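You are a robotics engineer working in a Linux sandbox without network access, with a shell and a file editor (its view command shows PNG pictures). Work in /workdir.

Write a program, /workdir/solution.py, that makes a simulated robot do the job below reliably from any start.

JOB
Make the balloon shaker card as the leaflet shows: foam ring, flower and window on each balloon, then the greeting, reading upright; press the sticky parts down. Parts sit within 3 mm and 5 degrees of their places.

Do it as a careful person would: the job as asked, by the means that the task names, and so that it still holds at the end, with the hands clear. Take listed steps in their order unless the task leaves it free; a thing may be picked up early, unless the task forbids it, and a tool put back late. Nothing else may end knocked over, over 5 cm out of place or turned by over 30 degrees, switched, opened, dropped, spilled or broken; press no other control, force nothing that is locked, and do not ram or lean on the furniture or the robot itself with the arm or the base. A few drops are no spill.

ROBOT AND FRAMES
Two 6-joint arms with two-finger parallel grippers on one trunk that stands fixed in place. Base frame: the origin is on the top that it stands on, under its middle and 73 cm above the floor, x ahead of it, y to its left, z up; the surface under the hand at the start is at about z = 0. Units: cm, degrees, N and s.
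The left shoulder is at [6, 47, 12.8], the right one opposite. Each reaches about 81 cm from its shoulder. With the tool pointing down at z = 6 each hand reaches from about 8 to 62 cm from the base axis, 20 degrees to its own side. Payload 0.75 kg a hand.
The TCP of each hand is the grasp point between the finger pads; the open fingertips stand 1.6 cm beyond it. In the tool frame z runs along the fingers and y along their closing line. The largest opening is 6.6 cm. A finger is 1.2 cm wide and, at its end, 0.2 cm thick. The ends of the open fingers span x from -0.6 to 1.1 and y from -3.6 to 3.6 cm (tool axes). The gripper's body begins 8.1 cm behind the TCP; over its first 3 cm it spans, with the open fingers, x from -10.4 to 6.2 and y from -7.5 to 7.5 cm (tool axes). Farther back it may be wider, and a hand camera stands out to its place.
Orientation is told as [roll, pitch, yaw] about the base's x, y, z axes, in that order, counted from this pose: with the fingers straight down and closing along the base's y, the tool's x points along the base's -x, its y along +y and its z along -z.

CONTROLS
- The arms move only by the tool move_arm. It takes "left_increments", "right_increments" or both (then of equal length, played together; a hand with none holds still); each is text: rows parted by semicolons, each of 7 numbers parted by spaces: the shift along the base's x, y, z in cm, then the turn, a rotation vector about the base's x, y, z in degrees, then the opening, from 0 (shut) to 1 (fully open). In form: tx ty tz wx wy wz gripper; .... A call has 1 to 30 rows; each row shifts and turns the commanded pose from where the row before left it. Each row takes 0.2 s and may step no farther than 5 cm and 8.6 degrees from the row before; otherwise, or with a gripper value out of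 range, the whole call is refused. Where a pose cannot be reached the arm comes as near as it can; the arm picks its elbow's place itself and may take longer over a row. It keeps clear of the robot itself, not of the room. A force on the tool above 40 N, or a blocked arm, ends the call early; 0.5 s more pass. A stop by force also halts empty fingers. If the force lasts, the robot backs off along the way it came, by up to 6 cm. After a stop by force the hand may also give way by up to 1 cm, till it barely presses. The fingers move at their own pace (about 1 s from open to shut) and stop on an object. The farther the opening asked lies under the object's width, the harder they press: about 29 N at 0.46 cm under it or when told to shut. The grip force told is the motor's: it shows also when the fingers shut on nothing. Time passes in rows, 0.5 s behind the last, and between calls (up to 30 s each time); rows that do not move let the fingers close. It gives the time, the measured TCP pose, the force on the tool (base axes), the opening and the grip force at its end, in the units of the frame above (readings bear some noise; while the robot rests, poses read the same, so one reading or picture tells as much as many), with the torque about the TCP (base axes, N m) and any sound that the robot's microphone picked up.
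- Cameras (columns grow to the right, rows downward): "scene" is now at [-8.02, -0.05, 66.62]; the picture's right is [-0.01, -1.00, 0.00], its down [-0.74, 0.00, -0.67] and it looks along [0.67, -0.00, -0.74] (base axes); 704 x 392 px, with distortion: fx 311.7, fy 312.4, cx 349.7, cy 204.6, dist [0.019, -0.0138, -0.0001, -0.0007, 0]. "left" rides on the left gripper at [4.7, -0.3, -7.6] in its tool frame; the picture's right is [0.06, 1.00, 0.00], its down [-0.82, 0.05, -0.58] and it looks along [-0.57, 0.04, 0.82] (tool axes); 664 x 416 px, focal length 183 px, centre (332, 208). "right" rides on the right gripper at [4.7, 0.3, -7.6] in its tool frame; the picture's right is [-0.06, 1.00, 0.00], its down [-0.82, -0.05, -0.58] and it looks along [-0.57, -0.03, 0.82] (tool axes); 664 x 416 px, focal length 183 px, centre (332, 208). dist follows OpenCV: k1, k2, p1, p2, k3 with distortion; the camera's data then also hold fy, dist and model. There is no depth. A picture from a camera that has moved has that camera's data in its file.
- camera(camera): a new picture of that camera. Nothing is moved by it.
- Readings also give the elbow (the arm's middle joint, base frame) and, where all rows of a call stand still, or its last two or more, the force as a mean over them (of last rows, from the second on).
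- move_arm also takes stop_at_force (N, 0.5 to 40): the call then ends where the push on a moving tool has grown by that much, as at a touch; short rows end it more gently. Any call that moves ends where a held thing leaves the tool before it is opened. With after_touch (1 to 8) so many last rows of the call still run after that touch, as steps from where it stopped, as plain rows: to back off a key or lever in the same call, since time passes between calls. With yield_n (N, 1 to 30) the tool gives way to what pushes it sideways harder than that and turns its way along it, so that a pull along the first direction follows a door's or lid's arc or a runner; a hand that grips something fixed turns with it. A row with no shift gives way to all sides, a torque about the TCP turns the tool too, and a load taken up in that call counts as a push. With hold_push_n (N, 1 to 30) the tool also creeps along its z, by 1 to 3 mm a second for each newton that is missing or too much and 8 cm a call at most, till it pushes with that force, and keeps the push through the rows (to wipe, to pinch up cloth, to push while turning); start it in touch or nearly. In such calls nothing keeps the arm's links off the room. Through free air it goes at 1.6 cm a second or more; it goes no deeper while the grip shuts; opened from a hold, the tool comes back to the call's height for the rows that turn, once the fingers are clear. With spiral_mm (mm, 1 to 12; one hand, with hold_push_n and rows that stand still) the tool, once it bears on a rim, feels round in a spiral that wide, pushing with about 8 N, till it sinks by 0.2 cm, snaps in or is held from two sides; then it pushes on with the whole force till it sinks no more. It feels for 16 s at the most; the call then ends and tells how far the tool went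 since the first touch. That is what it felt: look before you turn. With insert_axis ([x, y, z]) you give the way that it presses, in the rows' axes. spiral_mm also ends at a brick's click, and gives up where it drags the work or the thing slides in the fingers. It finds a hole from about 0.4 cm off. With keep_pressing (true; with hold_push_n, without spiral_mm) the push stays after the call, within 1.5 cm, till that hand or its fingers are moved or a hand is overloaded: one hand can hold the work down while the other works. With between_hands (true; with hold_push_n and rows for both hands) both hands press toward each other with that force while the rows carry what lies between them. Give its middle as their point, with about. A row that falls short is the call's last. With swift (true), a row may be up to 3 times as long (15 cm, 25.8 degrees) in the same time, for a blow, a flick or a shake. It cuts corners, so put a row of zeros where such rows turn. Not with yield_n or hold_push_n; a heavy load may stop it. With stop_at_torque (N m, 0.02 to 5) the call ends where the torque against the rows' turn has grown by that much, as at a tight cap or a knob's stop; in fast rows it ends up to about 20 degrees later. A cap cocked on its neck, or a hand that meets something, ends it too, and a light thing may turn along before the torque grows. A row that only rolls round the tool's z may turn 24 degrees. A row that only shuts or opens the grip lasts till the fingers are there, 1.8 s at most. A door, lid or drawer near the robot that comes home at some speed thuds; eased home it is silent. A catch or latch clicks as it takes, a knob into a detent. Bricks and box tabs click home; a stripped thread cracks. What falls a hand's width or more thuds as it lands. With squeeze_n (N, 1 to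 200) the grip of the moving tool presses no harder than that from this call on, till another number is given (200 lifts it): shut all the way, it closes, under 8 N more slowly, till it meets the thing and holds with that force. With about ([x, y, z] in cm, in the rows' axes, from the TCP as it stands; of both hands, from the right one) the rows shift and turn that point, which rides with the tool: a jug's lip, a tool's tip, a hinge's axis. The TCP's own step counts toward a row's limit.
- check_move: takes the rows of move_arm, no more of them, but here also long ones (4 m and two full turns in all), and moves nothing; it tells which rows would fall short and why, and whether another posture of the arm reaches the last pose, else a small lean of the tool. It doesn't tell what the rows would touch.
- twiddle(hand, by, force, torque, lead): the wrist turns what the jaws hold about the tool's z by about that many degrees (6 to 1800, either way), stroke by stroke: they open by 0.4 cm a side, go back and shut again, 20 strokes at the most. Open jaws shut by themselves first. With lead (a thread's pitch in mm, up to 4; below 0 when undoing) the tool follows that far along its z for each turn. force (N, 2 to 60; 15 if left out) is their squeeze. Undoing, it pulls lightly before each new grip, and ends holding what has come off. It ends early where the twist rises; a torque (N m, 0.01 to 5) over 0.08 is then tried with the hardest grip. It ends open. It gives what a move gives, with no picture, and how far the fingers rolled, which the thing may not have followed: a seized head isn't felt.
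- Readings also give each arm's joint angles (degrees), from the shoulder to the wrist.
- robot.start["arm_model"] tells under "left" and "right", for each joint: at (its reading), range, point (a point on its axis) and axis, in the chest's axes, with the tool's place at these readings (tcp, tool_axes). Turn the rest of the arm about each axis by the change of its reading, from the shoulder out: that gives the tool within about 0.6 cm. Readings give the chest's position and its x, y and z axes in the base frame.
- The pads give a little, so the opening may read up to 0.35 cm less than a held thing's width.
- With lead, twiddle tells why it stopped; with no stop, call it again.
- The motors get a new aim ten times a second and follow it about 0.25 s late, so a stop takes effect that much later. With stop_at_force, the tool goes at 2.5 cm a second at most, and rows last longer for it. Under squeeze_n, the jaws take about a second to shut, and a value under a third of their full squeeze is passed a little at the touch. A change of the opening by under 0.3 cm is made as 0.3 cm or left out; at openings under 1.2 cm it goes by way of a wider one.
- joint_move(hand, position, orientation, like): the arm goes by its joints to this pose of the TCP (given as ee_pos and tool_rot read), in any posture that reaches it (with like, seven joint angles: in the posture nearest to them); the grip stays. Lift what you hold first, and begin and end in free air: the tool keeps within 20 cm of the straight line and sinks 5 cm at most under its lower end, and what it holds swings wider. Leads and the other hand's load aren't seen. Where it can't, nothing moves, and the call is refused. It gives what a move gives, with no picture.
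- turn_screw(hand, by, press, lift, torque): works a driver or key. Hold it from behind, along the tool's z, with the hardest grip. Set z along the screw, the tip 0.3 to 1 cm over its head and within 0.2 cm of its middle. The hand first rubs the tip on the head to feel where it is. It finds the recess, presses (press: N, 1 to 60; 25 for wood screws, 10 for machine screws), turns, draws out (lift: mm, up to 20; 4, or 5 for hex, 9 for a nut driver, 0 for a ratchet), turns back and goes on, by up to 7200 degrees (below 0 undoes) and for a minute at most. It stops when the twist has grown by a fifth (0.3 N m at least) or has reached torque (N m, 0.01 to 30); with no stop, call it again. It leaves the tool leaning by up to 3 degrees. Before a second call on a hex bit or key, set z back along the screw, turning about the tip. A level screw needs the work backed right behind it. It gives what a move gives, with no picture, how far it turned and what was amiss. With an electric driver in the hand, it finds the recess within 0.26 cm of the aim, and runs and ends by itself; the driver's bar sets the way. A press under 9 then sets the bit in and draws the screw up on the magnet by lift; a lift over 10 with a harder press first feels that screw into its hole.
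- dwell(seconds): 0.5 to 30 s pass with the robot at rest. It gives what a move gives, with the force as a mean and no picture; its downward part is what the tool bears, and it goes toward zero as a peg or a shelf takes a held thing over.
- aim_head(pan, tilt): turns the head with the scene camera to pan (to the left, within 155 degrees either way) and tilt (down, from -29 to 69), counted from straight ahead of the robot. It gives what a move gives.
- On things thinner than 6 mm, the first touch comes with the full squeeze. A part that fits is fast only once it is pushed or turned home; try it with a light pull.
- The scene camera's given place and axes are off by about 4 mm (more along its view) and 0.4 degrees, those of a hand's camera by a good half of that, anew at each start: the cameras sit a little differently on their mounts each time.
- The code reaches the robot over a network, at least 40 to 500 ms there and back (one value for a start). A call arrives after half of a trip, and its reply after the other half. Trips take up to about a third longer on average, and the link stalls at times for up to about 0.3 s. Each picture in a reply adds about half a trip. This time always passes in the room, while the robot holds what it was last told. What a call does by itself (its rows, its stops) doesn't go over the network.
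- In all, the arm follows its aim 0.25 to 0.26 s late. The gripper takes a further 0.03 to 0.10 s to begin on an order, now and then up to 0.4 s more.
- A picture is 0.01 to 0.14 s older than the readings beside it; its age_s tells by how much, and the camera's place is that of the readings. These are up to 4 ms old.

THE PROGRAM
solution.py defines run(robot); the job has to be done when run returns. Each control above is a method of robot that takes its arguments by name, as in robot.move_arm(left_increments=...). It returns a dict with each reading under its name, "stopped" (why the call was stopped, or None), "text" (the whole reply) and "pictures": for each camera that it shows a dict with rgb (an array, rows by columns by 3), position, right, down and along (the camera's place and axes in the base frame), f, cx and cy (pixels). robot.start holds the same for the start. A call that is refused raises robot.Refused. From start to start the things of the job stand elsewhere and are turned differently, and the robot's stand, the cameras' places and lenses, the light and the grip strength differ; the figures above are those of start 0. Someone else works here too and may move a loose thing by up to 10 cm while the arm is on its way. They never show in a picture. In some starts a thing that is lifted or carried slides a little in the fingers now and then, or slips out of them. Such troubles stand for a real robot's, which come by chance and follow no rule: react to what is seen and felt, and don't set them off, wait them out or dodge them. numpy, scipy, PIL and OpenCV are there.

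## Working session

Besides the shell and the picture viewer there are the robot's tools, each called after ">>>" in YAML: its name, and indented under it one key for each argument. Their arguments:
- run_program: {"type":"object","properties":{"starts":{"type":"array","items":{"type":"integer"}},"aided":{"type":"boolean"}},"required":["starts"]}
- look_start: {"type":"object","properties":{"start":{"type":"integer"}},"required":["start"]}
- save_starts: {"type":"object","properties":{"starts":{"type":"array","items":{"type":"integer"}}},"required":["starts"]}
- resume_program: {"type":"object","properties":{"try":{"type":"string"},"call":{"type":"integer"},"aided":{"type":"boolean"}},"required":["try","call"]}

Start 0 reads:
clock: 0.0
left_ee_pos: [34.95, 5.63, 22.21]
left_tool_rot: [0.6, 0.6, -0.1]
left_wrist_force: [0.2, -0.2, -0.4]
left_moment: [0.03, 0.01, -0.02]
left_gripper_width: 6.59
left_finger_force: 0.1
left_joint angles: [55.0, 34.5, 0.0, 40.0, 0.1, 106.4, 54.9]
left_elbow: [18.61, 29.08, 34.18]
right_ee_pos: [31.35, -16.45, 26.27]
right_tool_rot: [-0.6, 0.4, 0.1]
right_wrist_force: [0.3, 0.0, -0.3]
right_moment: [0.05, -0.02, -0.02]
right_gripper_width: 6.59
right_finger_force: 0.0
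right_joint angles: [50.3, 8.4, 0.0, 72.6, 0.0, 99.6, 50.2]
right_elbow: [12.61, -39.11, 41.6]
chest position: [0.0, 0.02, 12.81]
chest axes: [[1.0, 0.0004, 0.0], [-0.0004, 1.0, 0.0], [0.0, 0.0, 1.0]]
head pan, tilt: [-0.3, 47.8]
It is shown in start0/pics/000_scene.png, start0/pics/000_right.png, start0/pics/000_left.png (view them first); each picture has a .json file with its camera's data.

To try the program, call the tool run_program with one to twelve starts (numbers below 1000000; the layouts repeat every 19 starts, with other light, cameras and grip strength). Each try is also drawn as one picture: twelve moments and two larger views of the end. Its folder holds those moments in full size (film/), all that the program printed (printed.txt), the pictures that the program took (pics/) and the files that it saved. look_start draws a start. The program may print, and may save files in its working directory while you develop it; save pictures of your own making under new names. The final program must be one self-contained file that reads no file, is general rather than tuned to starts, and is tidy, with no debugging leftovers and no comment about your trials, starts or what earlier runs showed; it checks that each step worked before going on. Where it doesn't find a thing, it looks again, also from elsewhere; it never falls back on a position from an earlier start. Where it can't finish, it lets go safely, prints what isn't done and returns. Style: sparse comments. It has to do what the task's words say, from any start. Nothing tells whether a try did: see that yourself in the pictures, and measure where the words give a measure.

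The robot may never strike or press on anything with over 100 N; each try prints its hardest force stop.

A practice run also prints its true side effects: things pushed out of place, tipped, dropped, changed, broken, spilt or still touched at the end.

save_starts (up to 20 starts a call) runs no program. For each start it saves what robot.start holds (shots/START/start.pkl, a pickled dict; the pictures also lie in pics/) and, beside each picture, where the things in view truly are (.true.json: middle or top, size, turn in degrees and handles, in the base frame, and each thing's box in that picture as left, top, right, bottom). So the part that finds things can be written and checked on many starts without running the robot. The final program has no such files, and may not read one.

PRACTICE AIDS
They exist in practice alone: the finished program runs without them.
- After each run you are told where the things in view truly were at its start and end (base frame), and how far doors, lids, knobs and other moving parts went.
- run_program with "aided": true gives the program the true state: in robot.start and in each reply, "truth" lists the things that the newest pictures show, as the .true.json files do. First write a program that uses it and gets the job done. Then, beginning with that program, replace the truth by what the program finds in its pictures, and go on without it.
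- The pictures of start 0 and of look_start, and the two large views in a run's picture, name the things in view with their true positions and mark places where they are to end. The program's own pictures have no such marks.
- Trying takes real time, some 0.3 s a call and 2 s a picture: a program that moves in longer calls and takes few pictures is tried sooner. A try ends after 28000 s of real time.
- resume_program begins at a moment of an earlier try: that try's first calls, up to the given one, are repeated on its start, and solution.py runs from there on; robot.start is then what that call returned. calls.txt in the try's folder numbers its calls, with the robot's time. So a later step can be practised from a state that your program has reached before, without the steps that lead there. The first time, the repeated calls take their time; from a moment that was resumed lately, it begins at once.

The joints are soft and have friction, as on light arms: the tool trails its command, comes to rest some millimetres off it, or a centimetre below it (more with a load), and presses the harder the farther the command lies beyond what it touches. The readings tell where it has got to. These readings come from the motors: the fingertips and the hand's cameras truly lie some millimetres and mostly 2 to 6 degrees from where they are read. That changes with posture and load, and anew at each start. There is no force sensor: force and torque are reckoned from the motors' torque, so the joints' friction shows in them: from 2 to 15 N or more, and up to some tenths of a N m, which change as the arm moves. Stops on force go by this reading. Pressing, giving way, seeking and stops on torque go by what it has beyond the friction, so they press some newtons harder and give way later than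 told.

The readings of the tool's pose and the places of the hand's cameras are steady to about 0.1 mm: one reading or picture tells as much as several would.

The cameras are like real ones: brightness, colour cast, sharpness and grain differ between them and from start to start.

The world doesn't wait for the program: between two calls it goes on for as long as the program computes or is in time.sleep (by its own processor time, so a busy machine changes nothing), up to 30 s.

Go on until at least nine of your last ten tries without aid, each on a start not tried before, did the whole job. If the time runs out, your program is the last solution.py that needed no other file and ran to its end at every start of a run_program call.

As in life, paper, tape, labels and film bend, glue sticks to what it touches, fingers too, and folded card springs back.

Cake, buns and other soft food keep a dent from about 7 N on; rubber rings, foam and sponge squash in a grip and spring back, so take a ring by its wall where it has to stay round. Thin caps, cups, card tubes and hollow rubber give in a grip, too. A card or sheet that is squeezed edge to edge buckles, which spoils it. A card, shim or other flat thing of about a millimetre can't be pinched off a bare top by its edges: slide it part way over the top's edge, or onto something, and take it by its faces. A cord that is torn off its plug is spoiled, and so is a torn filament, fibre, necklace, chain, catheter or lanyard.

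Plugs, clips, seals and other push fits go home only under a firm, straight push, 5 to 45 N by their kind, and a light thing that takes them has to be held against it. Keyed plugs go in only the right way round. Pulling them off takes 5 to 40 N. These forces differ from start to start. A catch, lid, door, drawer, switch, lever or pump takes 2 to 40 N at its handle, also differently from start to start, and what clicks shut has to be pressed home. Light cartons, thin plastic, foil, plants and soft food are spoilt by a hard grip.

```bash
cd /workdir; ls -laR . | head -60; cat start0/pics/*.json; nproc; free -g; python3 -c "import cv2, numpy, scipy; print(cv2.__version__, numpy.__version__, scipy.__version__)"
```

```text
.:
total 16
drwxr-xr-x  4 agent agent 4096 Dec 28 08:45 .
drwxr-xr-x 22 root  root  4096 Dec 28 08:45 ..
drwxr-xr-x  2 agent agent 4096 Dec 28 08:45 pics
drwxr-xr-x  3 agent agent 4096 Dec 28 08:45 start0

./pics:
total 8
drwxr-xr-x 2 agent agent 4096 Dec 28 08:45 .
drwxr-xr-x 4 agent agent 4096 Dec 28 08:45 ..

./start0:
total 12
drwxr-xr-x 3 agent agent 4096 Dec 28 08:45 .
drwxr-xr-x 4 agent agent 4096 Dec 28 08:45 ..
drwxr-xr-x 2 agent agent 4096 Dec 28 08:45 pics

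./start0/pics:
total 1152
drwxr-xr-x 2 agent agent   4096 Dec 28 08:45 .
drwxr-xr-x 3 agent agent   4096 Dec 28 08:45 ..
-rw-r--r-- 1 agent agent    193 Jan  1  1970 000_left.json
-rw-r--r-- 1 agent agent 439257 Jan  1  1970 000_left.png
-rw-r--r-- 1 agent agent    197 Jan  1  1970 000_right.json
-rw-r--r-- 1 agent agent 365746 Jan  1  1970 000_right.png
-rw-r--r-- 1 agent agent    271 Jan  1  1970 000_scene.json
-rw-r--r-- 1 agent agent 344186 Jan  1  1970 000_scene.png
{"position": [30.38, 5.19, 29.68], "right": [-0.0581, 0.9982, 0.0116], "down": [0.823, 0.0413, 0.5665], "along": [0.5651, 0.0425, -0.8239], "f": 183.2, "cx": 332.0, "cy": 208.0, "age_s": 0.027}{"position": [26.61, -15.97, 33.81], "right": [0.0585, 0.9983, -0.0103], "down": [0.8213, -0.0423, 0.569], "along": [0.5675, -0.0417, -0.8224], "f": 183.2, "cx": 332.0, "cy": 208.0, "age_s": 0.036}{"position": [-8.02, -0.05, 66.62], "right": [-0.0056, -1.0, 0.0], "down": [-0.741, 0.0042, -0.6714], "along": [0.6714, -0.0038, -0.7411], "f": 311.7, "cx": 349.7, "cy": 204.6, "fy": 312.4, "dist": [0.019, -0.0138, -0.0001, -0.0007, 0], "model": "radial", "age_s": 0.036}2
               total        used        free      shared  buff/cache   available
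Mem:               3           0           3           0           0           3
Swap:              0           0           0
4.12.0 2.3.5 1.16.1
```

View /workdir/start0/pics/000_scene.png

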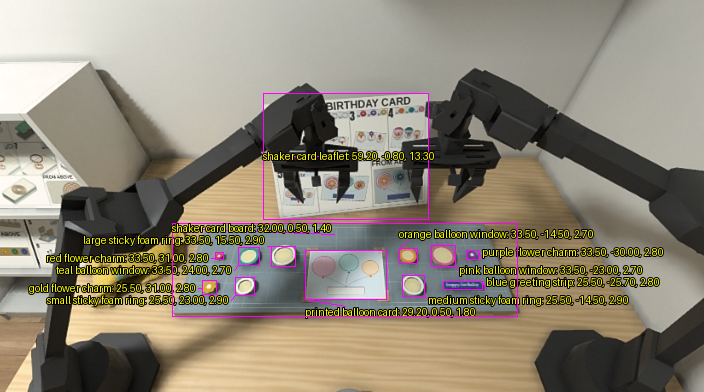

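View /workdir/start0/pics/000_right.png

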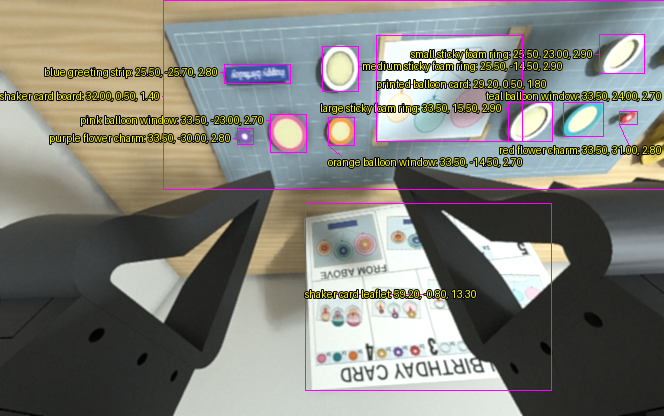

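View /workdir/start0/pics/000_left.png

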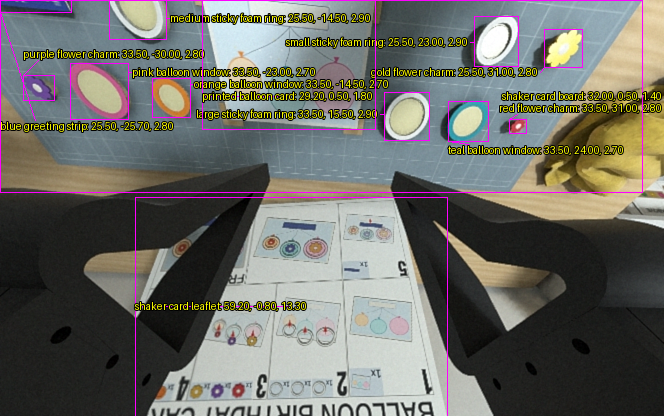

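>>> save_starts:
  starts: [0,1,2,3,4,5,6,7,8,9,10,11,12,13,14,15,16,17,18]

```text
shots/0: start.pkl, pics/000_scene.true.json, pics/000_right.true.json, pics/000_left.true.json
shots/1: start.pkl, pics/000_scene.true.json, pics/000_right.true.json, pics/000_left.true.json
shots/2: start.pkl, pics/000_scene.true.json, pics/000_right.true.json, pics/000_left.true.json
shots/3: start.pkl, pics/000_scene.true.json, pics/000_right.true.json, pics/000_left.true.json
shots/4: start.pkl, pics/000_scene.true.json, pics/000_right.true.json, pics/000_left.true.json
shots/5: start.pkl, pics/000_scene.true.json, pics/000_right.true.json, pics/000_left.true.json
shots/6: start.pkl, pics/000_scene.true.json, pics/000_right.true.json, pics/000_left.true.json
shots/7: start.pkl, pics/000_scene.true.json, pics/000_right.true.json, pics/000_left.true.json
shots/8: start.pkl, pics/000_scene.true.json, pics/000_right.true.json, pics/000_left.true.json
shots/9: start.pkl, pics/000_scene.true.json, pics/000_right.true.json, pics/000_left.true.json
shots/10: start.pkl, pics/000_scene.true.json, pics/000_right.true.json, pics/000_left.true.json
shots/11: start.pkl, pics/000_scene.true.json, pics/000_right.true.json, pics/000_left.true.json
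shots/12: start.pkl, pics/000_scene.true.json, pics/000_right.true.json, pics/000_left.true.json
shots/13: start.pkl, pics/000_scene.true.json, pics/000_right.true.json, pics/000_left.true.json
shots/14: start.pkl, pics/000_scene.true.json, pics/000_right.true.json, pics/000_left.true.json
shots/15: start.pkl, pics/000_scene.true.json, pics/000_right.true.json, pics/000_left.true.json
shots/16: start.pkl, pics/000_scene.true.json, pics/000_right.true.json, pics/000_left.true.json
shots/17: start.pkl, pics/000_scene.true.json, pics/000_right.true.json, pics/000_left.true.json
shots/18: start.pkl, pics/000_scene.true.json, pics/000_right.true.json, pics/000_left.true.json
```

```bash
cd /workdir; ls shots/0 shots/0/pics; cat shots/0/pics/000_scene.true.json; echo; python3 -c "
import pickle
d=pickle.load(open('shots/0/start.pkl','rb'))
for k,v in d.items():
    if k=='pictures':
        for c,p in v.items(): print(c,{a:(b if a!='rgb' else b.shape) for a,b in p.items()})
    else: print(k,':',v)
"
```

```text
shots/0:
pics
start.pkl

shots/0/pics:
000_left.json
000_left.png
000_left.true.json
000_right.json
000_right.png
000_right.true.json
000_scene.json
000_scene.png
000_scene.true.json
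{"time_s": 0.0, "things": [{"name": "large sticky foam ring", "centre": [33.5, 15.5, 2.9], "size": [5.6, 5.6, 0.5], "yaw": -90.0, "tilt": 0, "foot_top_z": [2.6, 3.1], "box": [271, 246, 295, 266]}, {"name": "gold flower charm", "centre": [25.5, 31.0, 2.8], "size": [3.2, 3.2, 0.3], "yaw": -90.0, "tilt": 0, "foot_top_z": [2.6, 2.9], "box": [202, 280, 216, 294]}, {"name": "pink balloon window", "centre": [33.5, -23.0, 2.7], "size": [5.8, 5.8, 0.1], "yaw": -90.0, "tilt": 0, "foot_top_z": [2.6, 2.7], "box": [431, 245, 455, 266]}, {"name": "medium sticky foam ring", "centre": [25.5, -14.5, 2.9], "size": [4.8, 4.8, 0.5], "yaw": -90.0, "tilt": 0, "foot_top_z": [2.6, 3.1], "box": [402, 275, 424, 296]}, {"name": "purple flower charm", "centre": [33.5, -30.0, 2.8], "size": [2.5, 2.5, 0.3], "yaw": -90.0, "tilt": 0, "foot_top_z": [2.6, 2.9], "box": [466, 250, 478, 259]}, {"name": "teal balloon window", "centre": [33.5, 24.0, 2.7], "size": [5.0, 5.0, 0.1], "yaw": -90.0, "tilt": 0, "foot_top_z": [2.6, 2.7], "box": [238, 247, 259, 265]}, {"name": "small sticky foam ring", "centre": [25.5, 23.0, 2.9], "size": [4.0, 4.0, 0.5], "yaw": -90.0, "tilt": 0, "foot_top_z": [2.6, 3.1], "box": [235, 277, 254, 295]}, {"name": "red flower charm", "centre": [33.5, 31.0, 2.8], "size": [1.8, 1.8, 0.3], "yaw": -90.0, "tilt": 0, "foot_top_z": [2.6, 2.9], "box": [215, 252, 223, 259]}, {"name": "orange balloon window", "centre": [33.5, -14.5, 2.7], "size": [4.2, 4.2, 0.1], "yaw": -90.0, "tilt": 0, "foot_top_z": [2.6, 2.7], "box": [399, 248, 417, 263]}, {"name": "blue greeting strip", "centre": [25.5, -25.7, 2.8], "size": [8.4, 1.8, 0.3], "yaw": -90.0, "tilt": 0, "foot_top_z": [2.6, 2.9], "box": [443, 281, 482, 289]}, {"name": "printed balloon card", "centre": [29.2, 0.5, 1.8], "size": [17.8, 12.7, 0.1], "yaw":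 -90.0, "tilt": 0, "foot_top_z": [1.7, 1.8], "box": [305, 250, 386, 299]}, {"name": "shaker card board", "centre": [32.0, 0.5, 1.4], "size": [74.0, 24.0, 2.8], "yaw": -90.0, "tilt": 0, "foot_top_z": [0.0, 2.8], "box": [172, 223, 517, 316]}, {"name": "shaker card leaflet", "centre": [59.2, -0.8, 13.3], "size": [42.0, 19.3, 26.5], "yaw": -82.0, "tilt": 0, "foot_top_z": [0.0, 26.5], "box": [263, 93, 428, 219]}]}
stopped : None
text : clock: 0.0
left_ee_pos: [34.95, 5.63, 22.21]
left_tool_rot: [0.6, 0.6, -0.1]
left_wrist_force: [0.2, -0.2, -0.4]
left_moment: [0.03, 0.01, -0.02]
left_gripper_width: 6.59
left_finger_force: 0.1
left_joint angles: [55.0, 34.5, 0.0, 40.0, 0.1, 106.4, 54.9]
left_elbow: [18.61, 29.08, 34.18]
right_ee_pos: [31.35, -16.45, 26.27]
right_tool_rot: [-0.6, 0.4, 0.1]
right_wrist_force: [0.3, 0.0, -0.3]
right_moment: [0.05, -0.02, -0.02]
right_gripper_width: 6.59
right_finger_force: 0.0
right_joint angles: [50.3, 8.4, 0.0, 72.6, 0.0, 99.6, 50.2]
right_elbow: [12.61, -39.11, 41.6]
chest position: [0.0, 0.02, 12.81]
chest axes: [[1.0, 0.0004, 0.0], [-0.0004, 1.0, 0.0], [0.0, 0.0, 1.0]]
head pan, tilt: [-0.3, 47.8]
clock : 0.0
left_ee_pos : [34.95, 5.63, 22.21]
left_tool_rot : [0.6, 0.6, -0.1]
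left_wrist_force : [0.2, -0.2, -0.4]
left_moment : [0.03, 0.01, -0.02]
left_gripper_width : 6.59
left_finger_force : 0.1
left_joint angles : [55.0, 34.5, 0.0, 40.0, 0.1, 106.4, 54.9]
left_elbow : [18.61, 29.08, 34.18]
right_ee_pos : [31.35, -16.45, 26.27]
right_tool_rot : [-0.6, 0.4, 0.1]
right_wrist_force : [0.3, 0.0, -0.3]
right_moment : [0.05, -0.02, -0.02]
right_gripper_width : 6.59
right_finger_force : 0.0
right_joint angles : [50.3, 8.4, 0.0, 72.6, 0.0, 99.6, 50.2]
right_elbow : [12.61, -39.11, 41.6]
chest position : [0.0, 0.02, 12.81]
chest axes : [[1.0, 0.0004, 0.0], [-0.0004, 1.0, 0.0], [0.0, 0.0, 1.0]]
head pan, tilt : [-0.3, 47.8]
scene {'position': array([-8.020e+00, -5.000e-02,  6.662e+01]), 'right': array([-0.0056, -1.    ,  0.    ]), 'down': array([-0.741 ,  0.0042, -0.6714]), 'along': array([ 0.6714, -0.0038, -0.7411]), 'f': 311.7, 'cx': 349.7, 'cy': 204.6, 'fy': 312.4, 'dist': array([ 0.019 , -0.0138, -0.0001, -0.0007,  0.    ]), 'model': 'radial', 'age_s': 0.036, 'rgb': (392, 704, 3)}
right {'position': array([ 26.61, -15.97,  33.81]), 'right': array([ 0.0585,  0.9983, -0.0103]), 'down': array([ 0.8213, -0.0423,  0.569 ]), 'along': array([ 0.5675, -0.0417, -0.8224]), 'f': 183.2, 'cx': 332.0, 'cy': 208.0, 'age_s': 0.036, 'rgb': (416, 664, 3)}
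left {'position': array([30.38,  5.19, 29.68]), 'right': array([-0.0581,  0.9982,  0.0116]), 'down': array([0.823 , 0.0413, 0.5665]), 'along': array([ 0.5651,  0.0425, -0.8239]), 'f': 183.2, 'cx': 332.0, 'cy': 208.0, 'age_s': 0.027, 'rgb': (416, 664, 3)}
arm_model : {'left': {'at': [54.97, 34.51, 0.0, 39.97, 0.15, 106.38, 54.87], 'range': [[-175.0, 175.0], [-104.0, 70.0], [0.0, 0.0], [2.0, 178.0], [-175.0, 175.0], [-105.0, 126.0], [-175.0, 175.0]], 'point': [[6.0, 47.0, -4.8], [6.0, 47.0, 0.0], [6.0, 47.0, 0.0], [18.57, 29.06, 21.35], [29.64, 13.29, 26.7], [35.17, 5.4, 29.38], [35.06, 5.51, 18.9]], 'axis': [[0.0, 0.0, -1.0], [0.8188, 0.5741, 0.0], [0.0, 0.0, 0.0], [0.8188, 0.5741, 0.0], [-0.5531, 0.7889, -0.2676], [0.8192, 0.5735, -0.0025], [0.0106, -0.0108, 0.9999]], 'slides': [False, False, False, False, False, False, False], 'tcp': [34.96, 5.61, 9.41], 'tool_axes': [[-1.0, 0.0015, 0.0098], [0.0016, 0.9999, 0.0108], [-0.0098, 0.0108, -0.9999]]}, 'right': {'at': [50.34, 8.44, 0.0, 72.65, -0.04, 99.64, 50.2], 'range': [[-175.0, 175.0], [-104.0, 70.0], [0.0, 0.0], [2.0, 178.0], [-175.0, 175.0], [-105.0, 126.0], [-175.0, 175.0]], 'point': [[6.0, -47.0, -4.8], [6.0, -47.0, 0.0], [6.0, -47.0, 0.0], [12.57, -39.07, 28.8], [25.18, -23.86, 31.9], [31.49, -16.26, 33.45], [31.41, -16.37, 22.98]], 'axis': [[0.0, 0.0, 1.0], [-0.7698, 0.6383, 0.0], [0.0, 0.0, 0.0], [-0.7698, 0.6383, 0.0], [0.6306, 0.7605, 0.1549], [-0.7697, 0.6384, -0.0006], [-0.0076, -0.0102, -0.9999]], 'slides': [False, False, False, False, False, False, False], 'tcp': [31.34, -16.46, 13.48], 'tool_axes': [[-1.0, -0.0015, 0.0068], [-0.0016, 0.9999, -0.0102], [-0.0068, -0.0102, -0.9999]]}}
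```

```bash
cd /workdir; python3 -c "
import json
for s in range(19):
    t=json.load(open(f'shots/{s}/pics/000_scene.true.json'))
    print('start',s)
    for th in sorted(t['things'],key=lambda a:a['name']):
        print('   %-26s'%th['name'],th['centre'],th['size'],th['yaw'],th['foot_top_z'], [k for k in th if k not in ('name','centre','size','yaw','tilt','foot_top_z','box')])
" | head -120
python3 -c "
import pickle,cv2,numpy as np
ims=[]
for s in range(19):
    d=pickle.load(open(f'/workdir/shots/{s}/start.pkl','rb'))
    p=d['pictures']['scene']
    print(s,p['rgb'].shape,p['position'],p['f'],d['head pan, tilt'],d['left_ee_pos'],d['right_ee_pos'], d['pictures']['left']['rgb'].shape, d['pictures']['left']['f'], d['chest position'])
    ims.append(cv2.resize(p['rgb'][...,::-1],(704,392)))
ims.append(ims[0]*0)
for k in range(0,20,6):
    g=ims[k:k+6]
    while len(g)<6:g.append(ims[0]*0)
    cv2.imwrite(f'/tmp/m{k//6}.png',np.vstack([np.hstack(g[i:i+2]) for i in (0,2,4)]))
"
```

```text
start 0
   blue greeting strip        [25.5, -25.7, 2.8] [8.4, 1.8, 0.3] -90.0 [2.6, 2.9] []
   gold flower charm          [25.5, 31.0, 2.8] [3.2, 3.2, 0.3] -90.0 [2.6, 2.9] []
   large sticky foam ring     [33.5, 15.5, 2.9] [5.6, 5.6, 0.5] -90.0 [2.6, 3.1] []
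   medium sticky foam ring    [25.5, -14.5, 2.9] [4.8, 4.8, 0.5] -90.0 [2.6, 3.1] []
   orange balloon window      [33.5, -14.5, 2.7] [4.2, 4.2, 0.1] -90.0 [2.6, 2.7] []
   pink balloon window        [33.5, -23.0, 2.7] [5.8, 5.8, 0.1] -90.0 [2.6, 2.7] []
   printed balloon card       [29.2, 0.5, 1.8] [17.8, 12.7, 0.1] -90.0 [1.7, 1.8] []
   purple flower charm        [33.5, -30.0, 2.8] [2.5, 2.5, 0.3] -90.0 [2.6, 2.9] []
   red flower charm           [33.5, 31.0, 2.8] [1.8, 1.8, 0.3] -90.0 [2.6, 2.9] []
   shaker card board          [32.0, 0.5, 1.4] [74.0, 24.0, 2.8] -90.0 [0.0, 2.8] []
   shaker card leaflet        [59.2, -0.8, 13.3] [42.0, 19.3, 26.5] -82.0 [0.0, 26.5] []
   small sticky foam ring     [25.5, 23.0, 2.9] [4.0, 4.0, 0.5] -90.0 [2.6, 3.1] []
   teal balloon window        [33.5, 24.0, 2.7] [5.0, 5.0, 0.1] -90.0 [2.6, 2.7] []
start 1
   blue greeting strip        [25.5, -25.7, 2.8] [8.4, 1.8, 0.3] -90.0 [2.6, 2.9] []
   gold flower charm          [25.5, 31.0, 2.8] [3.2, 3.2, 0.3] -90.0 [2.6, 2.9] []
   large sticky foam ring     [33.5, 15.5, 2.9] [5.6, 5.6, 0.5] -90.0 [2.6, 3.1] []
   medium sticky foam ring    [25.5, -14.5, 2.9] [4.8, 4.8, 0.5] -90.0 [2.6, 3.1] []
   orange balloon window      [33.5, -14.5, 2.7] [4.2, 4.2, 0.1] -90.0 [2.6, 2.7] []
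   pink balloon window        [33.5, -23.0, 2.7] [5.8, 5.8, 0.1] -90.0 [2.6, 2.7] []
   printed balloon card       [29.2, 0.5, 1.8] [17.8, 12.7, 0.1] -90.0 [1.7, 1.8] []
   purple flower charm        [33.5, -30.0, 2.8] [2.5, 2.5, 0.3] -90.0 [2.6, 2.9] []
   red flower charm           [33.5, 31.0, 2.8] [1.8, 1.8, 0.3] -90.0 [2.6, 2.9] []
   shaker card board          [32.0, 0.5, 1.4] [74.0, 24.0, 2.8] -90.0 [0.0, 2.8] []
   shaker card leaflet        [58.3, -4.8, 13.3] [42.0, 19.3, 26.5] -83.0 [0.0, 26.5] []
   small sticky foam ring     [25.5, 23.0, 2.9] [4.0, 4.0, 0.5] -90.0 [2.6, 3.1] []
   teal balloon window        [33.5, 24.0, 2.7] [5.0, 5.0, 0.1] -90.0 [2.6, 2.7] []
start 2
   blue greeting strip        [25.5, -25.7, 2.8] [8.4, 1.8, 0.3] -90.0 [2.6, 2.9] []
   gold flower charm          [25.5, 31.0, 2.8] [3.2, 3.2, 0.3] -90.0 [2.6, 2.9] []
   large sticky foam ring     [33.5, 15.5, 2.9] [5.6, 5.6, 0.5] -90.0 [2.6, 3.1] []
   medium sticky foam ring    [25.5, -14.5, 2.9] [4.8, 4.8, 0.5] -90.0 [2.6, 3.1] []
   orange balloon window      [33.5, -14.5, 2.7] [4.2, 4.2, 0.1] -90.0 [2.6, 2.7] []
   pink balloon window        [33.5, -23.0, 2.7] [5.8, 5.8, 0.1] -90.0 [2.6, 2.7] []
   printed balloon card       [29.2, 0.5, 1.8] [17.8, 12.7, 0.1] -90.0 [1.7, 1.8] []
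   purple flower charm        [33.5, -30.0, 2.8] [2.5, 2.5, 0.3] -90.0 [2.6, 2.9] []
   red flower charm           [33.5, 31.0, 2.8] [1.8, 1.8, 0.3] -90.0 [2.6, 2.9] []
   shaker card board          [32.0, 0.5, 1.4] [74.0, 24.0, 2.8] -90.0 [0.0, 2.8] []
   shaker card leaflet        [59.0, 8.0, 13.3] [42.0, 19.3, 26.5] -82.0 [0.0, 26.5] []
   small sticky foam ring     [25.5, 23.0, 2.9] [4.0, 4.0, 0.5] -90.0 [2.6, 3.1] []
   teal balloon window        [33.5, 24.0, 2.7] [5.0, 5.0, 0.1] -90.0 [2.6, 2.7] []
start 3
   blue greeting strip        [25.5, -35.7, 2.8] [8.4, 1.8, 0.3] -90.0 [2.6, 2.9] []
   die sandwich leaflet       [60.8, 78.6, 13.3] [42.0, 19.3, 26.5] -90.0 [0.0, 26.5] []
   gold flower charm          [25.5, 21.0, 2.8] [3.2, 3.2, 0.3] -90.0 [2.6, 2.9] []
   large sticky foam ring     [33.5, 5.5, 2.9] [5.6, 5.6, 0.5] -90.0 [2.6, 3.1] []
   medium sticky foam ring    [25.5, -24.5, 2.9] [4.8, 4.8, 0.5] -90.0 [2.6, 3.1] []
   orange balloon window      [33.5, -24.5, 2.7] [4.2, 4.2, 0.1] -90.0 [2.6, 2.7] []
   pink balloon window        [33.5, -33.0, 2.7] [5.8, 5.8, 0.1] -90.0 [2.6, 2.7] []
   printed balloon card       [29.2, -9.5, 1.8] [17.8, 12.7, 0.1] -90.0 [1.7, 1.8] []
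   purple flower charm        [33.5, -40.0, 2.8] [2.5, 2.5, 0.3] -90.0 [2.6, 2.9] []
   red flower charm           [33.5, 21.0, 2.8] [1.8, 1.8, 0.3] -90.0 [2.6, 2.9] []
   shaker card board          [32.0, -9.5, 1.4] [74.0, 24.0, 2.8] -90.0 [0.0, 2.8] []
   shaker card leaflet        [59.2, -4.3, 13.3] [42.0, 19.3, 26.5] -93.0 [0.0, 26.5] []
   small sticky foam ring     [25.5, 13.0, 2.9] [4.0, 4.0, 0.5] -90.0 [2.6, 3.1] []
   teal balloon window        [33.5, 14.0, 2.7] [5.0, 5.0, 0.1] -90.0 [2.6, 2.7] []
0 (392, 704, 3) [-8.020e+00 -5.000e-02  6.662e+01] 311.7 [-0.3, 47.8] [34.95, 5.63, 22.21] [31.35, -16.45, 26.27] (416, 664, 3) 183.2 [0.0, 0.02, 12.81]
1 (392, 704, 3) [-8.14 -0.12 66.43] 283.2 [-0.8, 49.1] [35.02, 5.66, 22.15] [36.33, -20.74, 22.42] (416, 664, 3) 183.2 [-0.01, -0.0, 12.81]
2 (392, 704, 3) [-9.03 -1.93 65.59] 261.1 [-15.5, 55.5] [34.39, 8.62, 22.17] [36.08, -21.21, 22.37] (416, 664, 3) 183.2 [0.0, 0.01, 12.8]
3 (392, 704, 3) [-9.55  0.26 64.78] 294.1 [2.4, 62.3] [39.64, 46.98, 24.91] [36.69, -35.25, 25.28] (416, 664, 3) 183.2 [0.0, -0.0, 12.8]
4 (392, 704, 3) [-9.56  0.95 64.83] 320.8 [8.4, 61.9] [35.18, 4.51, 22.26] [34.11, -24.11, 24.87] (416, 664, 3) 183.2 [0.01, 0.01, 12.8]
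5 (392, 704, 3) [-7.98  0.45 66.69] 268.1 [3.2, 47.3] [29.05, 0.84, 22.19] [41.66, -39.07, 24.82] (416, 664, 3) 183.2 [-0.01, 0.0, 12.79]
6 (392, 704, 3) [-8.84  0.63 65.54] 323.9 [5.0, 55.9] [33.61, 11.24, 22.27] [36.92, -25.31, 22.37] (416, 664, 3) 183.2 [-0.02, -0.01, 12.78]
7 (392, 704, 3) [-9.56  0.35 64.77] 261.4 [3.1, 62.4] [34.14, 9.57, 24.87] [28.62, -20.92, 29.38] (416, 664, 3) 183.2 [-0.0, -0.01, 12.81]
8 (392, 704, 3) [-9.24 -1.36 65.23] 299.6 [-11.3, 58.5] [35.23, 4.2, 22.12] [28.91, -20.5, 30.94] (416, 664, 3) 183.2 [-0.0, 0.01, 12.8]
9 (392, 704, 3) [-9.02 -0.57 65.34] 309.2 [-4.6, 57.6] [28.03, 7.56, 27.34] [36.8, -19.86, 22.39] (416, 664, 3) 183.2 [-0.01, -0.01, 12.81]
10 (392, 704, 3) [-1.037e+01 -3.000e-02  6.410e+01] 320.3 [-0.3, 68.8] [28.94, 1.72, 22.25] [32.91, -25.88, 25.84] (416, 664, 3) 183.2 [0.01, -0.01, 12.8]
11 (392, 704, 3) [-8.87  1.59 65.7 ] 291.5 [12.6, 54.7] [27.65, 8.85, 27.84] [28.56, -21.02, 31.96] (416, 664, 3) 183.2 [-0.0, 0.0, 12.81]
12 (392, 704, 3) [-9.11 -1.32 65.35] 271.0 [-10.8, 57.4] [35.0, 5.86, 22.19] [34.25, -24.05, 22.43] (416, 664, 3) 183.2 [0.03, -0.0, 12.8]
13 (392, 704, 3) [-8.76 -1.48 65.79] 324.3 [-11.6, 54.0] [28.01, 7.62, 27.05] [31.59, -16.07, 22.42] (416, 664, 3) 183.2 [-0.0, -0.01, 12.79]
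14 (392, 704, 3) [-9.69  0.88 64.71] 299.3 [8.0, 62.9] [34.3, 9.01, 22.19] [29.05, -20.35, 29.49] (416, 664, 3) 183.2 [0.01, -0.01, 12.79]
15 (392, 704, 3) [-9.15  1.29 65.31] 272.5 [10.6, 57.8] [34.83, 6.73, 22.25] [40.45, -30.6, 22.4] (416, 664, 3) 183.2 [0.01, 0.01, 12.79]
16 (392, 704, 3) [-10.28  -1.61  64.34] 261.7 [-15.8, 66.4] [28.25, 6.58, 27.12] [39.64, -26.68, 22.43] (416, 664, 3) 183.2 [0.0, -0.01, 12.8]
17 (392, 704, 3) [-8.73 -1.63 65.88] 321.9 [-12.6, 53.3] [29.07, -0.24, 22.14] [35.01, -38.81, 29.89] (416, 664, 3) 183.2 [0.0, 0.0, 12.8]
18 (392, 704, 3) [-9.13 -2.03 65.52] 341.1 [-16.5, 56.1] [39.69, 46.98, 28.8] [37.9, -35.67, 29.2] (416, 664, 3) 183.2 [0.01, -0.0, 12.8]Traceback (most recent call last):
  File "<string>", line 7, in <module>
    print('   %-26s'%th['name'],th['centre'],th['size'],th['yaw'],th['foot_top_z'], [k for k in th if k not in ('name','centre','size','yaw','tilt','foot_top_z','box')])
                                             ~~^^^^^^^^
KeyError: 'size'
```

View /tmp/m0.png

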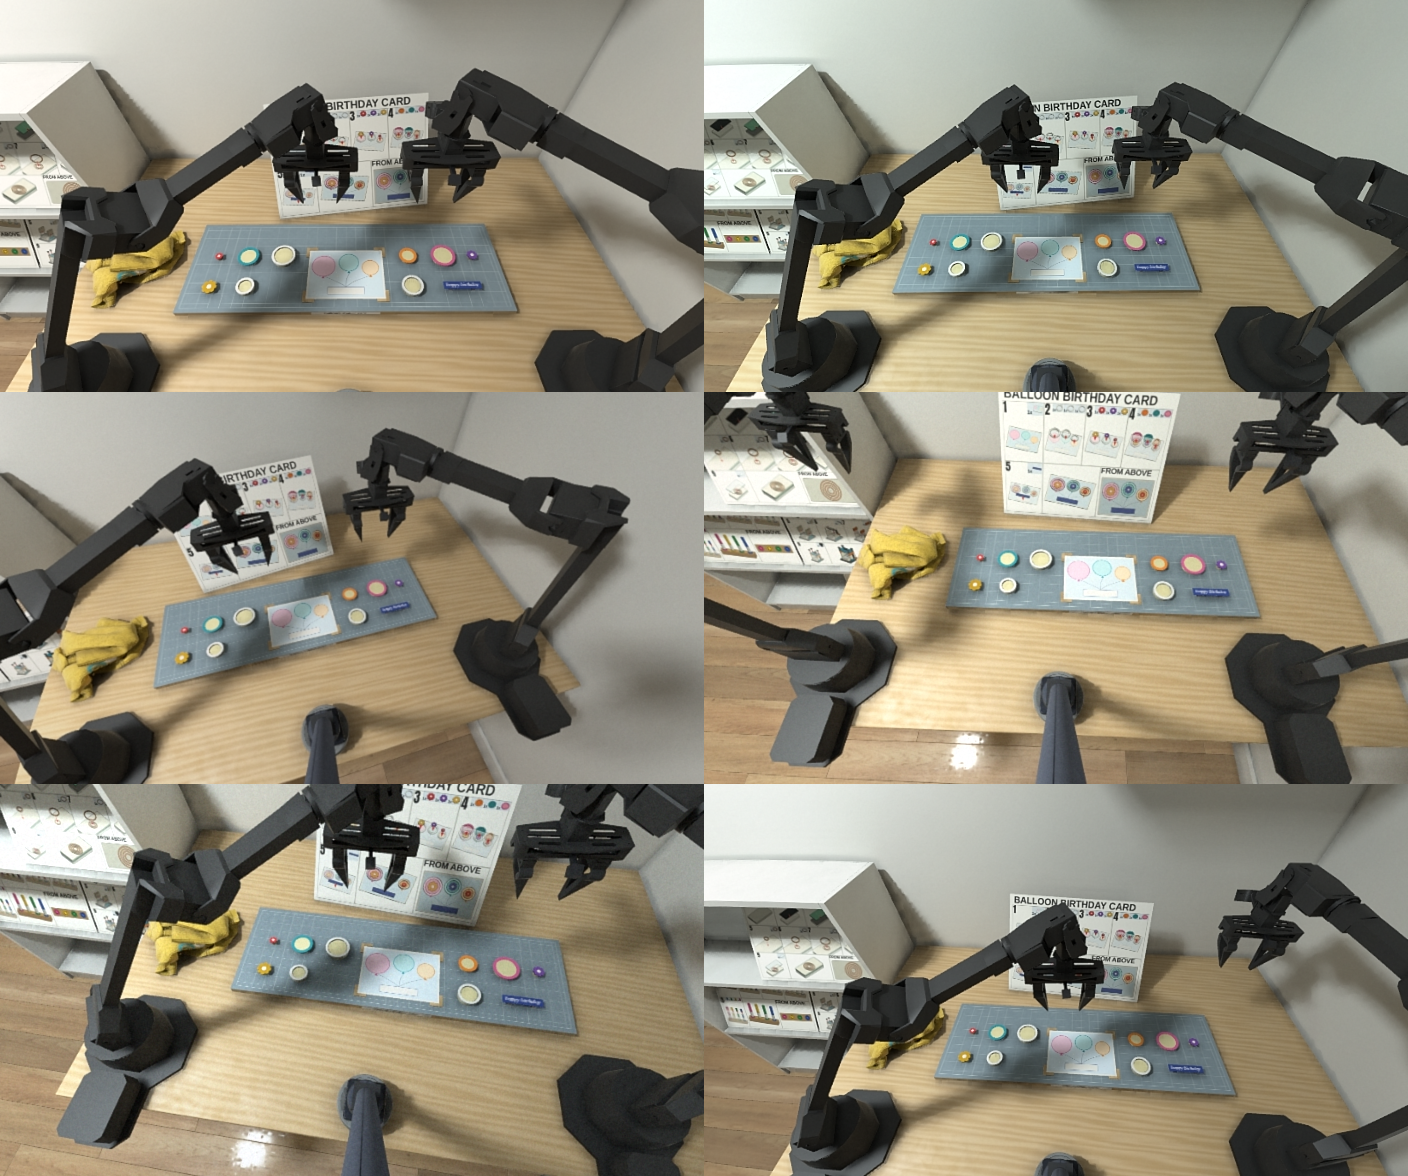

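```bash
cd /workdir; python3 -c "
import json
for s in range(19):
    t=json.load(open(f'shots/{s}/pics/000_scene.true.json'))
    T={th['name']:th for th in t['things']}
    b=T['shaker card board']
    print('start',s,'board',b['centre'],b['yaw'],'leaf',T.get('shaker card leaflet',{}).get('centre'),T.get('shaker card leaflet',{}).get('yaw'))
    out=[]
    for n in sorted(T):
        th=T[n]
        if 'size' not in th: print('   ??',th); continue
        if 'leaflet' in n or 'board' in n: continue
        out.append('%s(%.1f,%.1f,%.0f)'%(n[:8],th['centre'][0]-b['centre'][0],th['centre'][1]-b['centre'][1],th['yaw']))
    print('   ',' '.join(out))
"
```

```text
start 0 board [32.0, 0.5, 1.4] -90.0 leaf [59.2, -0.8, 13.3] -82.0
    blue gre(-6.5,-26.2,-90) gold flo(-6.5,30.5,-90) large st(1.5,15.0,-90) medium s(-6.5,-15.0,-90) orange b(1.5,-15.0,-90) pink bal(1.5,-23.5,-90) printed (-2.8,0.0,-90) purple f(1.5,-30.5,-90) red flow(1.5,30.5,-90) small st(-6.5,22.5,-90) teal bal(1.5,23.5,-90)
start 1 board [32.0, 0.5, 1.4] -90.0 leaf [58.3, -4.8, 13.3] -83.0
    blue gre(-6.5,-26.2,-90) gold flo(-6.5,30.5,-90) large st(1.5,15.0,-90) medium s(-6.5,-15.0,-90) orange b(1.5,-15.0,-90) pink bal(1.5,-23.5,-90) printed (-2.8,0.0,-90) purple f(1.5,-30.5,-90) red flow(1.5,30.5,-90) small st(-6.5,22.5,-90) teal bal(1.5,23.5,-90)
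start 2 board [32.0, 0.5, 1.4] -90.0 leaf [59.0, 8.0, 13.3] -82.0
    blue gre(-6.5,-26.2,-90) gold flo(-6.5,30.5,-90) large st(1.5,15.0,-90) medium s(-6.5,-15.0,-90) orange b(1.5,-15.0,-90) pink bal(1.5,-23.5,-90) printed (-2.8,0.0,-90) purple f(1.5,-30.5,-90) red flow(1.5,30.5,-90) small st(-6.5,22.5,-90) teal bal(1.5,23.5,-90)
start 3 board [32.0, -9.5, 1.4] -90.0 leaf [59.2, -4.3, 13.3] -93.0
   ?? {'name': 'yellow t-shirt', 'centre': [33.5, 41.6, 2.8], 'corners': [[21.8, 46.4, 0.7], [33.0, 31.6, 3.8], [42.6, 33.8, 1.3], [35.0, 52.7, 1.1]], 'top_z': 7.3, 'own_corners': [[39.8, 39.8, 0.2], [36.9, 48.5, 0.2], [33.9, 51.2, 0.1], [37.9, 33.4, 0.1]], 'lies_open': 0.21, 'neck': [23.5, 43.7, 0.2], 'box': [154, 133, 242, 208]}
    blue gre(-6.5,-26.2,-90) gold flo(-6.5,30.5,-90) large st(1.5,15.0,-90) medium s(-6.5,-15.0,-90) orange b(1.5,-15.0,-90) pink bal(1.5,-23.5,-90) printed (-2.8,0.0,-90) purple f(1.5,-30.5,-90) red flow(1.5,30.5,-90) small st(-6.5,22.5,-90) teal bal(1.5,23.5,-90)
start 4 board [32.0, -4.5, 1.4] -90.0 leaf [57.6, -2.0, 13.3] -94.0
    blue gre(-6.5,-26.2,-90) gold flo(-6.5,30.5,-90) large st(1.5,15.0,-90) medium s(-6.5,-15.0,-90) orange b(1.5,-15.0,-90) pink bal(1.5,-23.5,-90) printed (-2.8,0.0,-90) purple f(1.5,-30.5,-90) red flow(1.5,30.5,-90) small st(-6.5,22.5,-90) teal bal(1.5,23.5,-90)
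start 5 board [32.0, -4.5, 1.4] -90.0 leaf [59.9, -2.3, 13.3] -94.0
    blue gre(-6.5,-26.2,-90) gold flo(-6.5,30.5,-90) large st(1.5,15.0,-90) medium s(-6.5,-15.0,-90) orange b(1.5,-15.0,-90) pink bal(1.5,-23.5,-90) printed (-2.8,0.0,-90) purple f(1.5,-30.5,-90) red flow(1.5,30.5,-90) small st(-6.5,22.5,-90) teal bal(1.5,23.5,-90)
start 6 board [32.0, 0.5, 1.4] -90.0 leaf [60.3, -2.6, 13.3] -92.0
   ?? {'name': 'yellow t-shirt', 'centre': [33.5, 51.6, 2.8], 'corners': [[21.8, 56.4, 0.7], [33.0, 41.6, 3.8], [42.6, 43.8, 1.3], [35.1, 62.7, 1.1]], 'top_z': 7.3, 'own_corners': [[39.8, 49.8, 0.2], [36.9, 58.5, 0.2], [33.9, 61.2, 0.1], [37.9, 43.4, 0.1]], 'lies_open': 0.21, 'neck': [23.5, 53.7, 0.2], 'box': [109, 157, 205, 235]}
    blue gre(-6.5,-26.2,-90) gold flo(-6.5,30.5,-90) large st(1.5,15.0,-90) medium s(-6.5,-15.0,-90) orange b(1.5,-15.0,-90) pink bal(1.5,-23.5,-90) printed (-2.8,0.0,-90) purple f(1.5,-30.5,-90) red flow(1.5,30.5,-90) small st(-6.5,22.5,-90) teal bal(1.5,23.5,-90)
start 7 board [32.0, 0.5, 1.4] -90.0 leaf [59.3, 6.3, 13.3] -91.0
    blue gre(-6.5,-26.2,-90) gold flo(-6.5,30.5,-90) large st(1.5,15.0,-90) medium s(-6.5,-15.0,-90) orange b(1.5,-15.0,-90) pink bal(1.5,-23.5,-90) printed (-2.8,0.0,-90) purple f(1.5,-30.5,-90) red flow(1.5,30.5,-90) small st(-6.5,22.5,-90) teal bal(1.5,23.5,-90)
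start 8 board [32.0, -4.5, 1.4] -90.0 leaf [59.0, -6.6, 13.3] -97.0
    blue gre(-6.5,-26.2,-90) gold flo(-6.5,30.5,-90) large st(1.5,15.0,-90) medium s(-6.5,-15.0,-90) orange b(1.5,-15.0,-90) pink bal(1.5,-23.5,-90) printed (-2.8,0.0,-90) purple f(1.5,-30.5,-90) red flow(1.5,30.5,-90) small st(-6.5,22.5,-90) teal bal(1.5,23.5,-90)
start 9 board [32.0, 0.5, 1.4] -90.0 leaf [59.8, 0.6, 13.3] -85.0
    blue gre(-6.5,-26.2,-90) gold flo(-6.5,30.5,-90) large st(1.5,15.0,-90) medium s(-6.5,-15.0,-90) orange b(1.5,-15.0,-90) pink bal(1.5,-23.5,-90) printed (-2.8,0.0,-90) purple f(1.5,-30.5,-90) red flow(1.5,30.5,-90) small st(-6.5,22.5,-90) teal bal(1.5,23.5,-90)
start 10 board [32.0, -4.5, 1.4] -90.0 leaf [60.1, 2.3, 13.3] -93.0
    blue gre(-6.5,-26.2,-90) gold flo(-6.5,30.5,-90) large st(1.5,15.0,-90) medium s(-6.5,-15.0,-90) orange b(1.5,-15.0,-90) pink bal(1.5,-23.5,-90) printed (-2.8,0.0,-90) purple f(1.5,-30.5,-90) red flow(1.5,30.5,-90) small st(-6.5,22.5,-90) teal bal(1.5,23.5,-90)
start 11 board [32.0, 0.5, 1.4] -90.0 leaf [59.3, -5.4, 13.3] -95.0
    blue gre(-6.5,-26.2,-90) gold flo(-6.5,30.5,-90) large st(1.5,15.0,-90) medium s(-6.5,-15.0,-90) orange b(1.5,-15.0,-90) pink bal(1.5,-23.5,-90) printed (-2.8,0.0,-90) purple f(1.5,-30.5,-90) red flow(1.5,30.5,-90) small st(-6.5,22.5,-90) teal bal(1.5,23.5,-90)
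start 12 board [32.0, 0.5, 1.4] -90.0 leaf [59.0, -10.2, 13.3] -85.0
    blue gre(-6.5,-26.2,-90) gold flo(-6.5,30.5,-90) large st(1.5,15.0,-90) medium s(-6.5,-15.0,-90) orange b(1.5,-15.0,-90) pink bal(1.5,-23.5,-90) printed (-2.8,0.0,-90) purple f(1.5,-30.5,-90) red flow(1.5,30.5,-90) small st(-6.5,22.5,-90) teal bal(1.5,23.5,-90)
start 13 board [32.0, 0.5, 1.4] -90.0 leaf [56.4, 3.8, 13.3] -88.0
    blue gre(-6.5,-26.2,-90) gold flo(-6.5,30.5,-90) large st(1.5,15.0,-90) medium s(-6.5,-15.0,-90) orange b(1.5,-15.0,-90) pink bal(1.5,-23.5,-90) printed (-2.8,0.0,-90) purple f(1.5,-30.5,-90) red flow(1.5,30.5,-90) small st(-6.5,22.5,-90) teal bal(1.5,23.5,-90)
start 14 board [32.0, 0.5, 1.4] -90.0 leaf [59.6, -2.1, 13.3] -89.0
    blue gre(-6.5,-26.2,-90) gold flo(-6.5,30.5,-90) large st(1.5,15.0,-90) medium s(-6.5,-15.0,-90) orange b(1.5,-15.0,-90) pink bal(1.5,-23.5,-90) printed (-2.8,0.0,-90) purple f(1.5,-30.5,-90) red flow(1.5,30.5,-90) small st(-6.5,22.5,-90) teal bal(1.5,23.5,-90)
start 15 board [32.0, -4.5, 1.4] -90.0 leaf [59.6, 3.3, 13.3] -89.0
   ?? {'name': 'yellow t-shirt', 'centre': [33.5, 46.6, 2.8], 'corners': [[21.8, 51.4, 0.7], [33.0, 36.6, 3.8], [42.6, 38.8, 1.3], [35.1, 57.7, 1.1]], 'top_z': 7.3, 'own_corners': [[39.8, 44.8, 0.2], [36.9, 53.5, 0.2], [33.9, 56.2, 0.1], [37.9, 38.4, 0.1]], 'lies_open': 0.21, 'neck': [23.5, 48.7, 0.2], 'box': [193, 149, 269, 211]}
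    blue gre(-6.5,-26.2,-90) gold flo(-6.5,30.5,-90) large st(1.5,15.0,-90) medium s(-6.5,-15.0,-90) orange b(1.5,-15.0,-90) pink bal(1.5,-23.5,-90) printed (-2.8,0.0,-90) purple f(1.5,-30.5,-90) red flow(1.5,30.5,-90) small st(-6.5,22.5,-90) teal bal(1.5,23.5,-90)
start 16 board [32.0, 0.5, 1.4] -90.0 leaf [59.2, 2.5, 13.3] -92.0
    blue gre(-6.5,-26.2,-90) gold flo(-6.5,30.5,-90) large st(1.5,15.0,-90) medium s(-6.5,-15.0,-90) orange b(1.5,-15.0,-90) pink bal(1.5,-23.5,-90) printed (-2.8,0.0,-90) purple f(1.5,-30.5,-90) red flow(1.5,30.5,-90) small st(-6.5,22.5,-90) teal bal(1.5,23.5,-90)
start 17 board [32.0, -9.5, 1.4] -90.0 leaf [57.0, -2.1, 13.3] -91.0
    blue gre(-6.5,-26.2,-90) gold flo(-6.5,30.5,-90) large st(1.5,15.0,-90) medium s(-6.5,-15.0,-90) orange b(1.5,-15.0,-90) pink bal(1.5,-23.5,-90) printed (-2.8,0.0,-90) purple f(1.5,-30.5,-90) red flow(1.5,30.5,-90) small st(-6.5,22.5,-90) teal bal(1.5,23.5,-90)
start 18 board [32.0, -9.5, 1.4] -90.0 leaf [58.8, -10.3, 13.3] -85.0
   ?? {'name': 'yellow t-shirt', 'centre': [33.5, 41.6, 2.8], 'corners': [[21.8, 46.4, 0.7], [33.0, 31.6, 3.8], [42.6, 33.8, 1.3], [35.1, 52.7, 1.1]], 'top_z': 7.3, 'own_corners': [[39.8, 39.8, 0.2], [36.9, 48.5, 0.2], [33.9, 51.2, 0.1], [37.9, 33.4, 0.1]], 'lies_open': 0.21, 'neck': [23.5, 43.7, 0.2], 'box': [23, 216, 141, 326]}
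    blue gre(-6.5,-26.2,-90) gold flo(-6.5,30.5,-90) large st(1.5,15.0,-90) medium s(-6.5,-15.0,-90) orange b(1.5,-15.0,-90) pink bal(1.5,-23.5,-90) printed (-2.8,0.0,-90) purple f(1.5,-30.5,-90) red flow(1.5,30.5,-90) small st(-6.5,22.5,-90) teal bal(1.5,23.5,-90)
```

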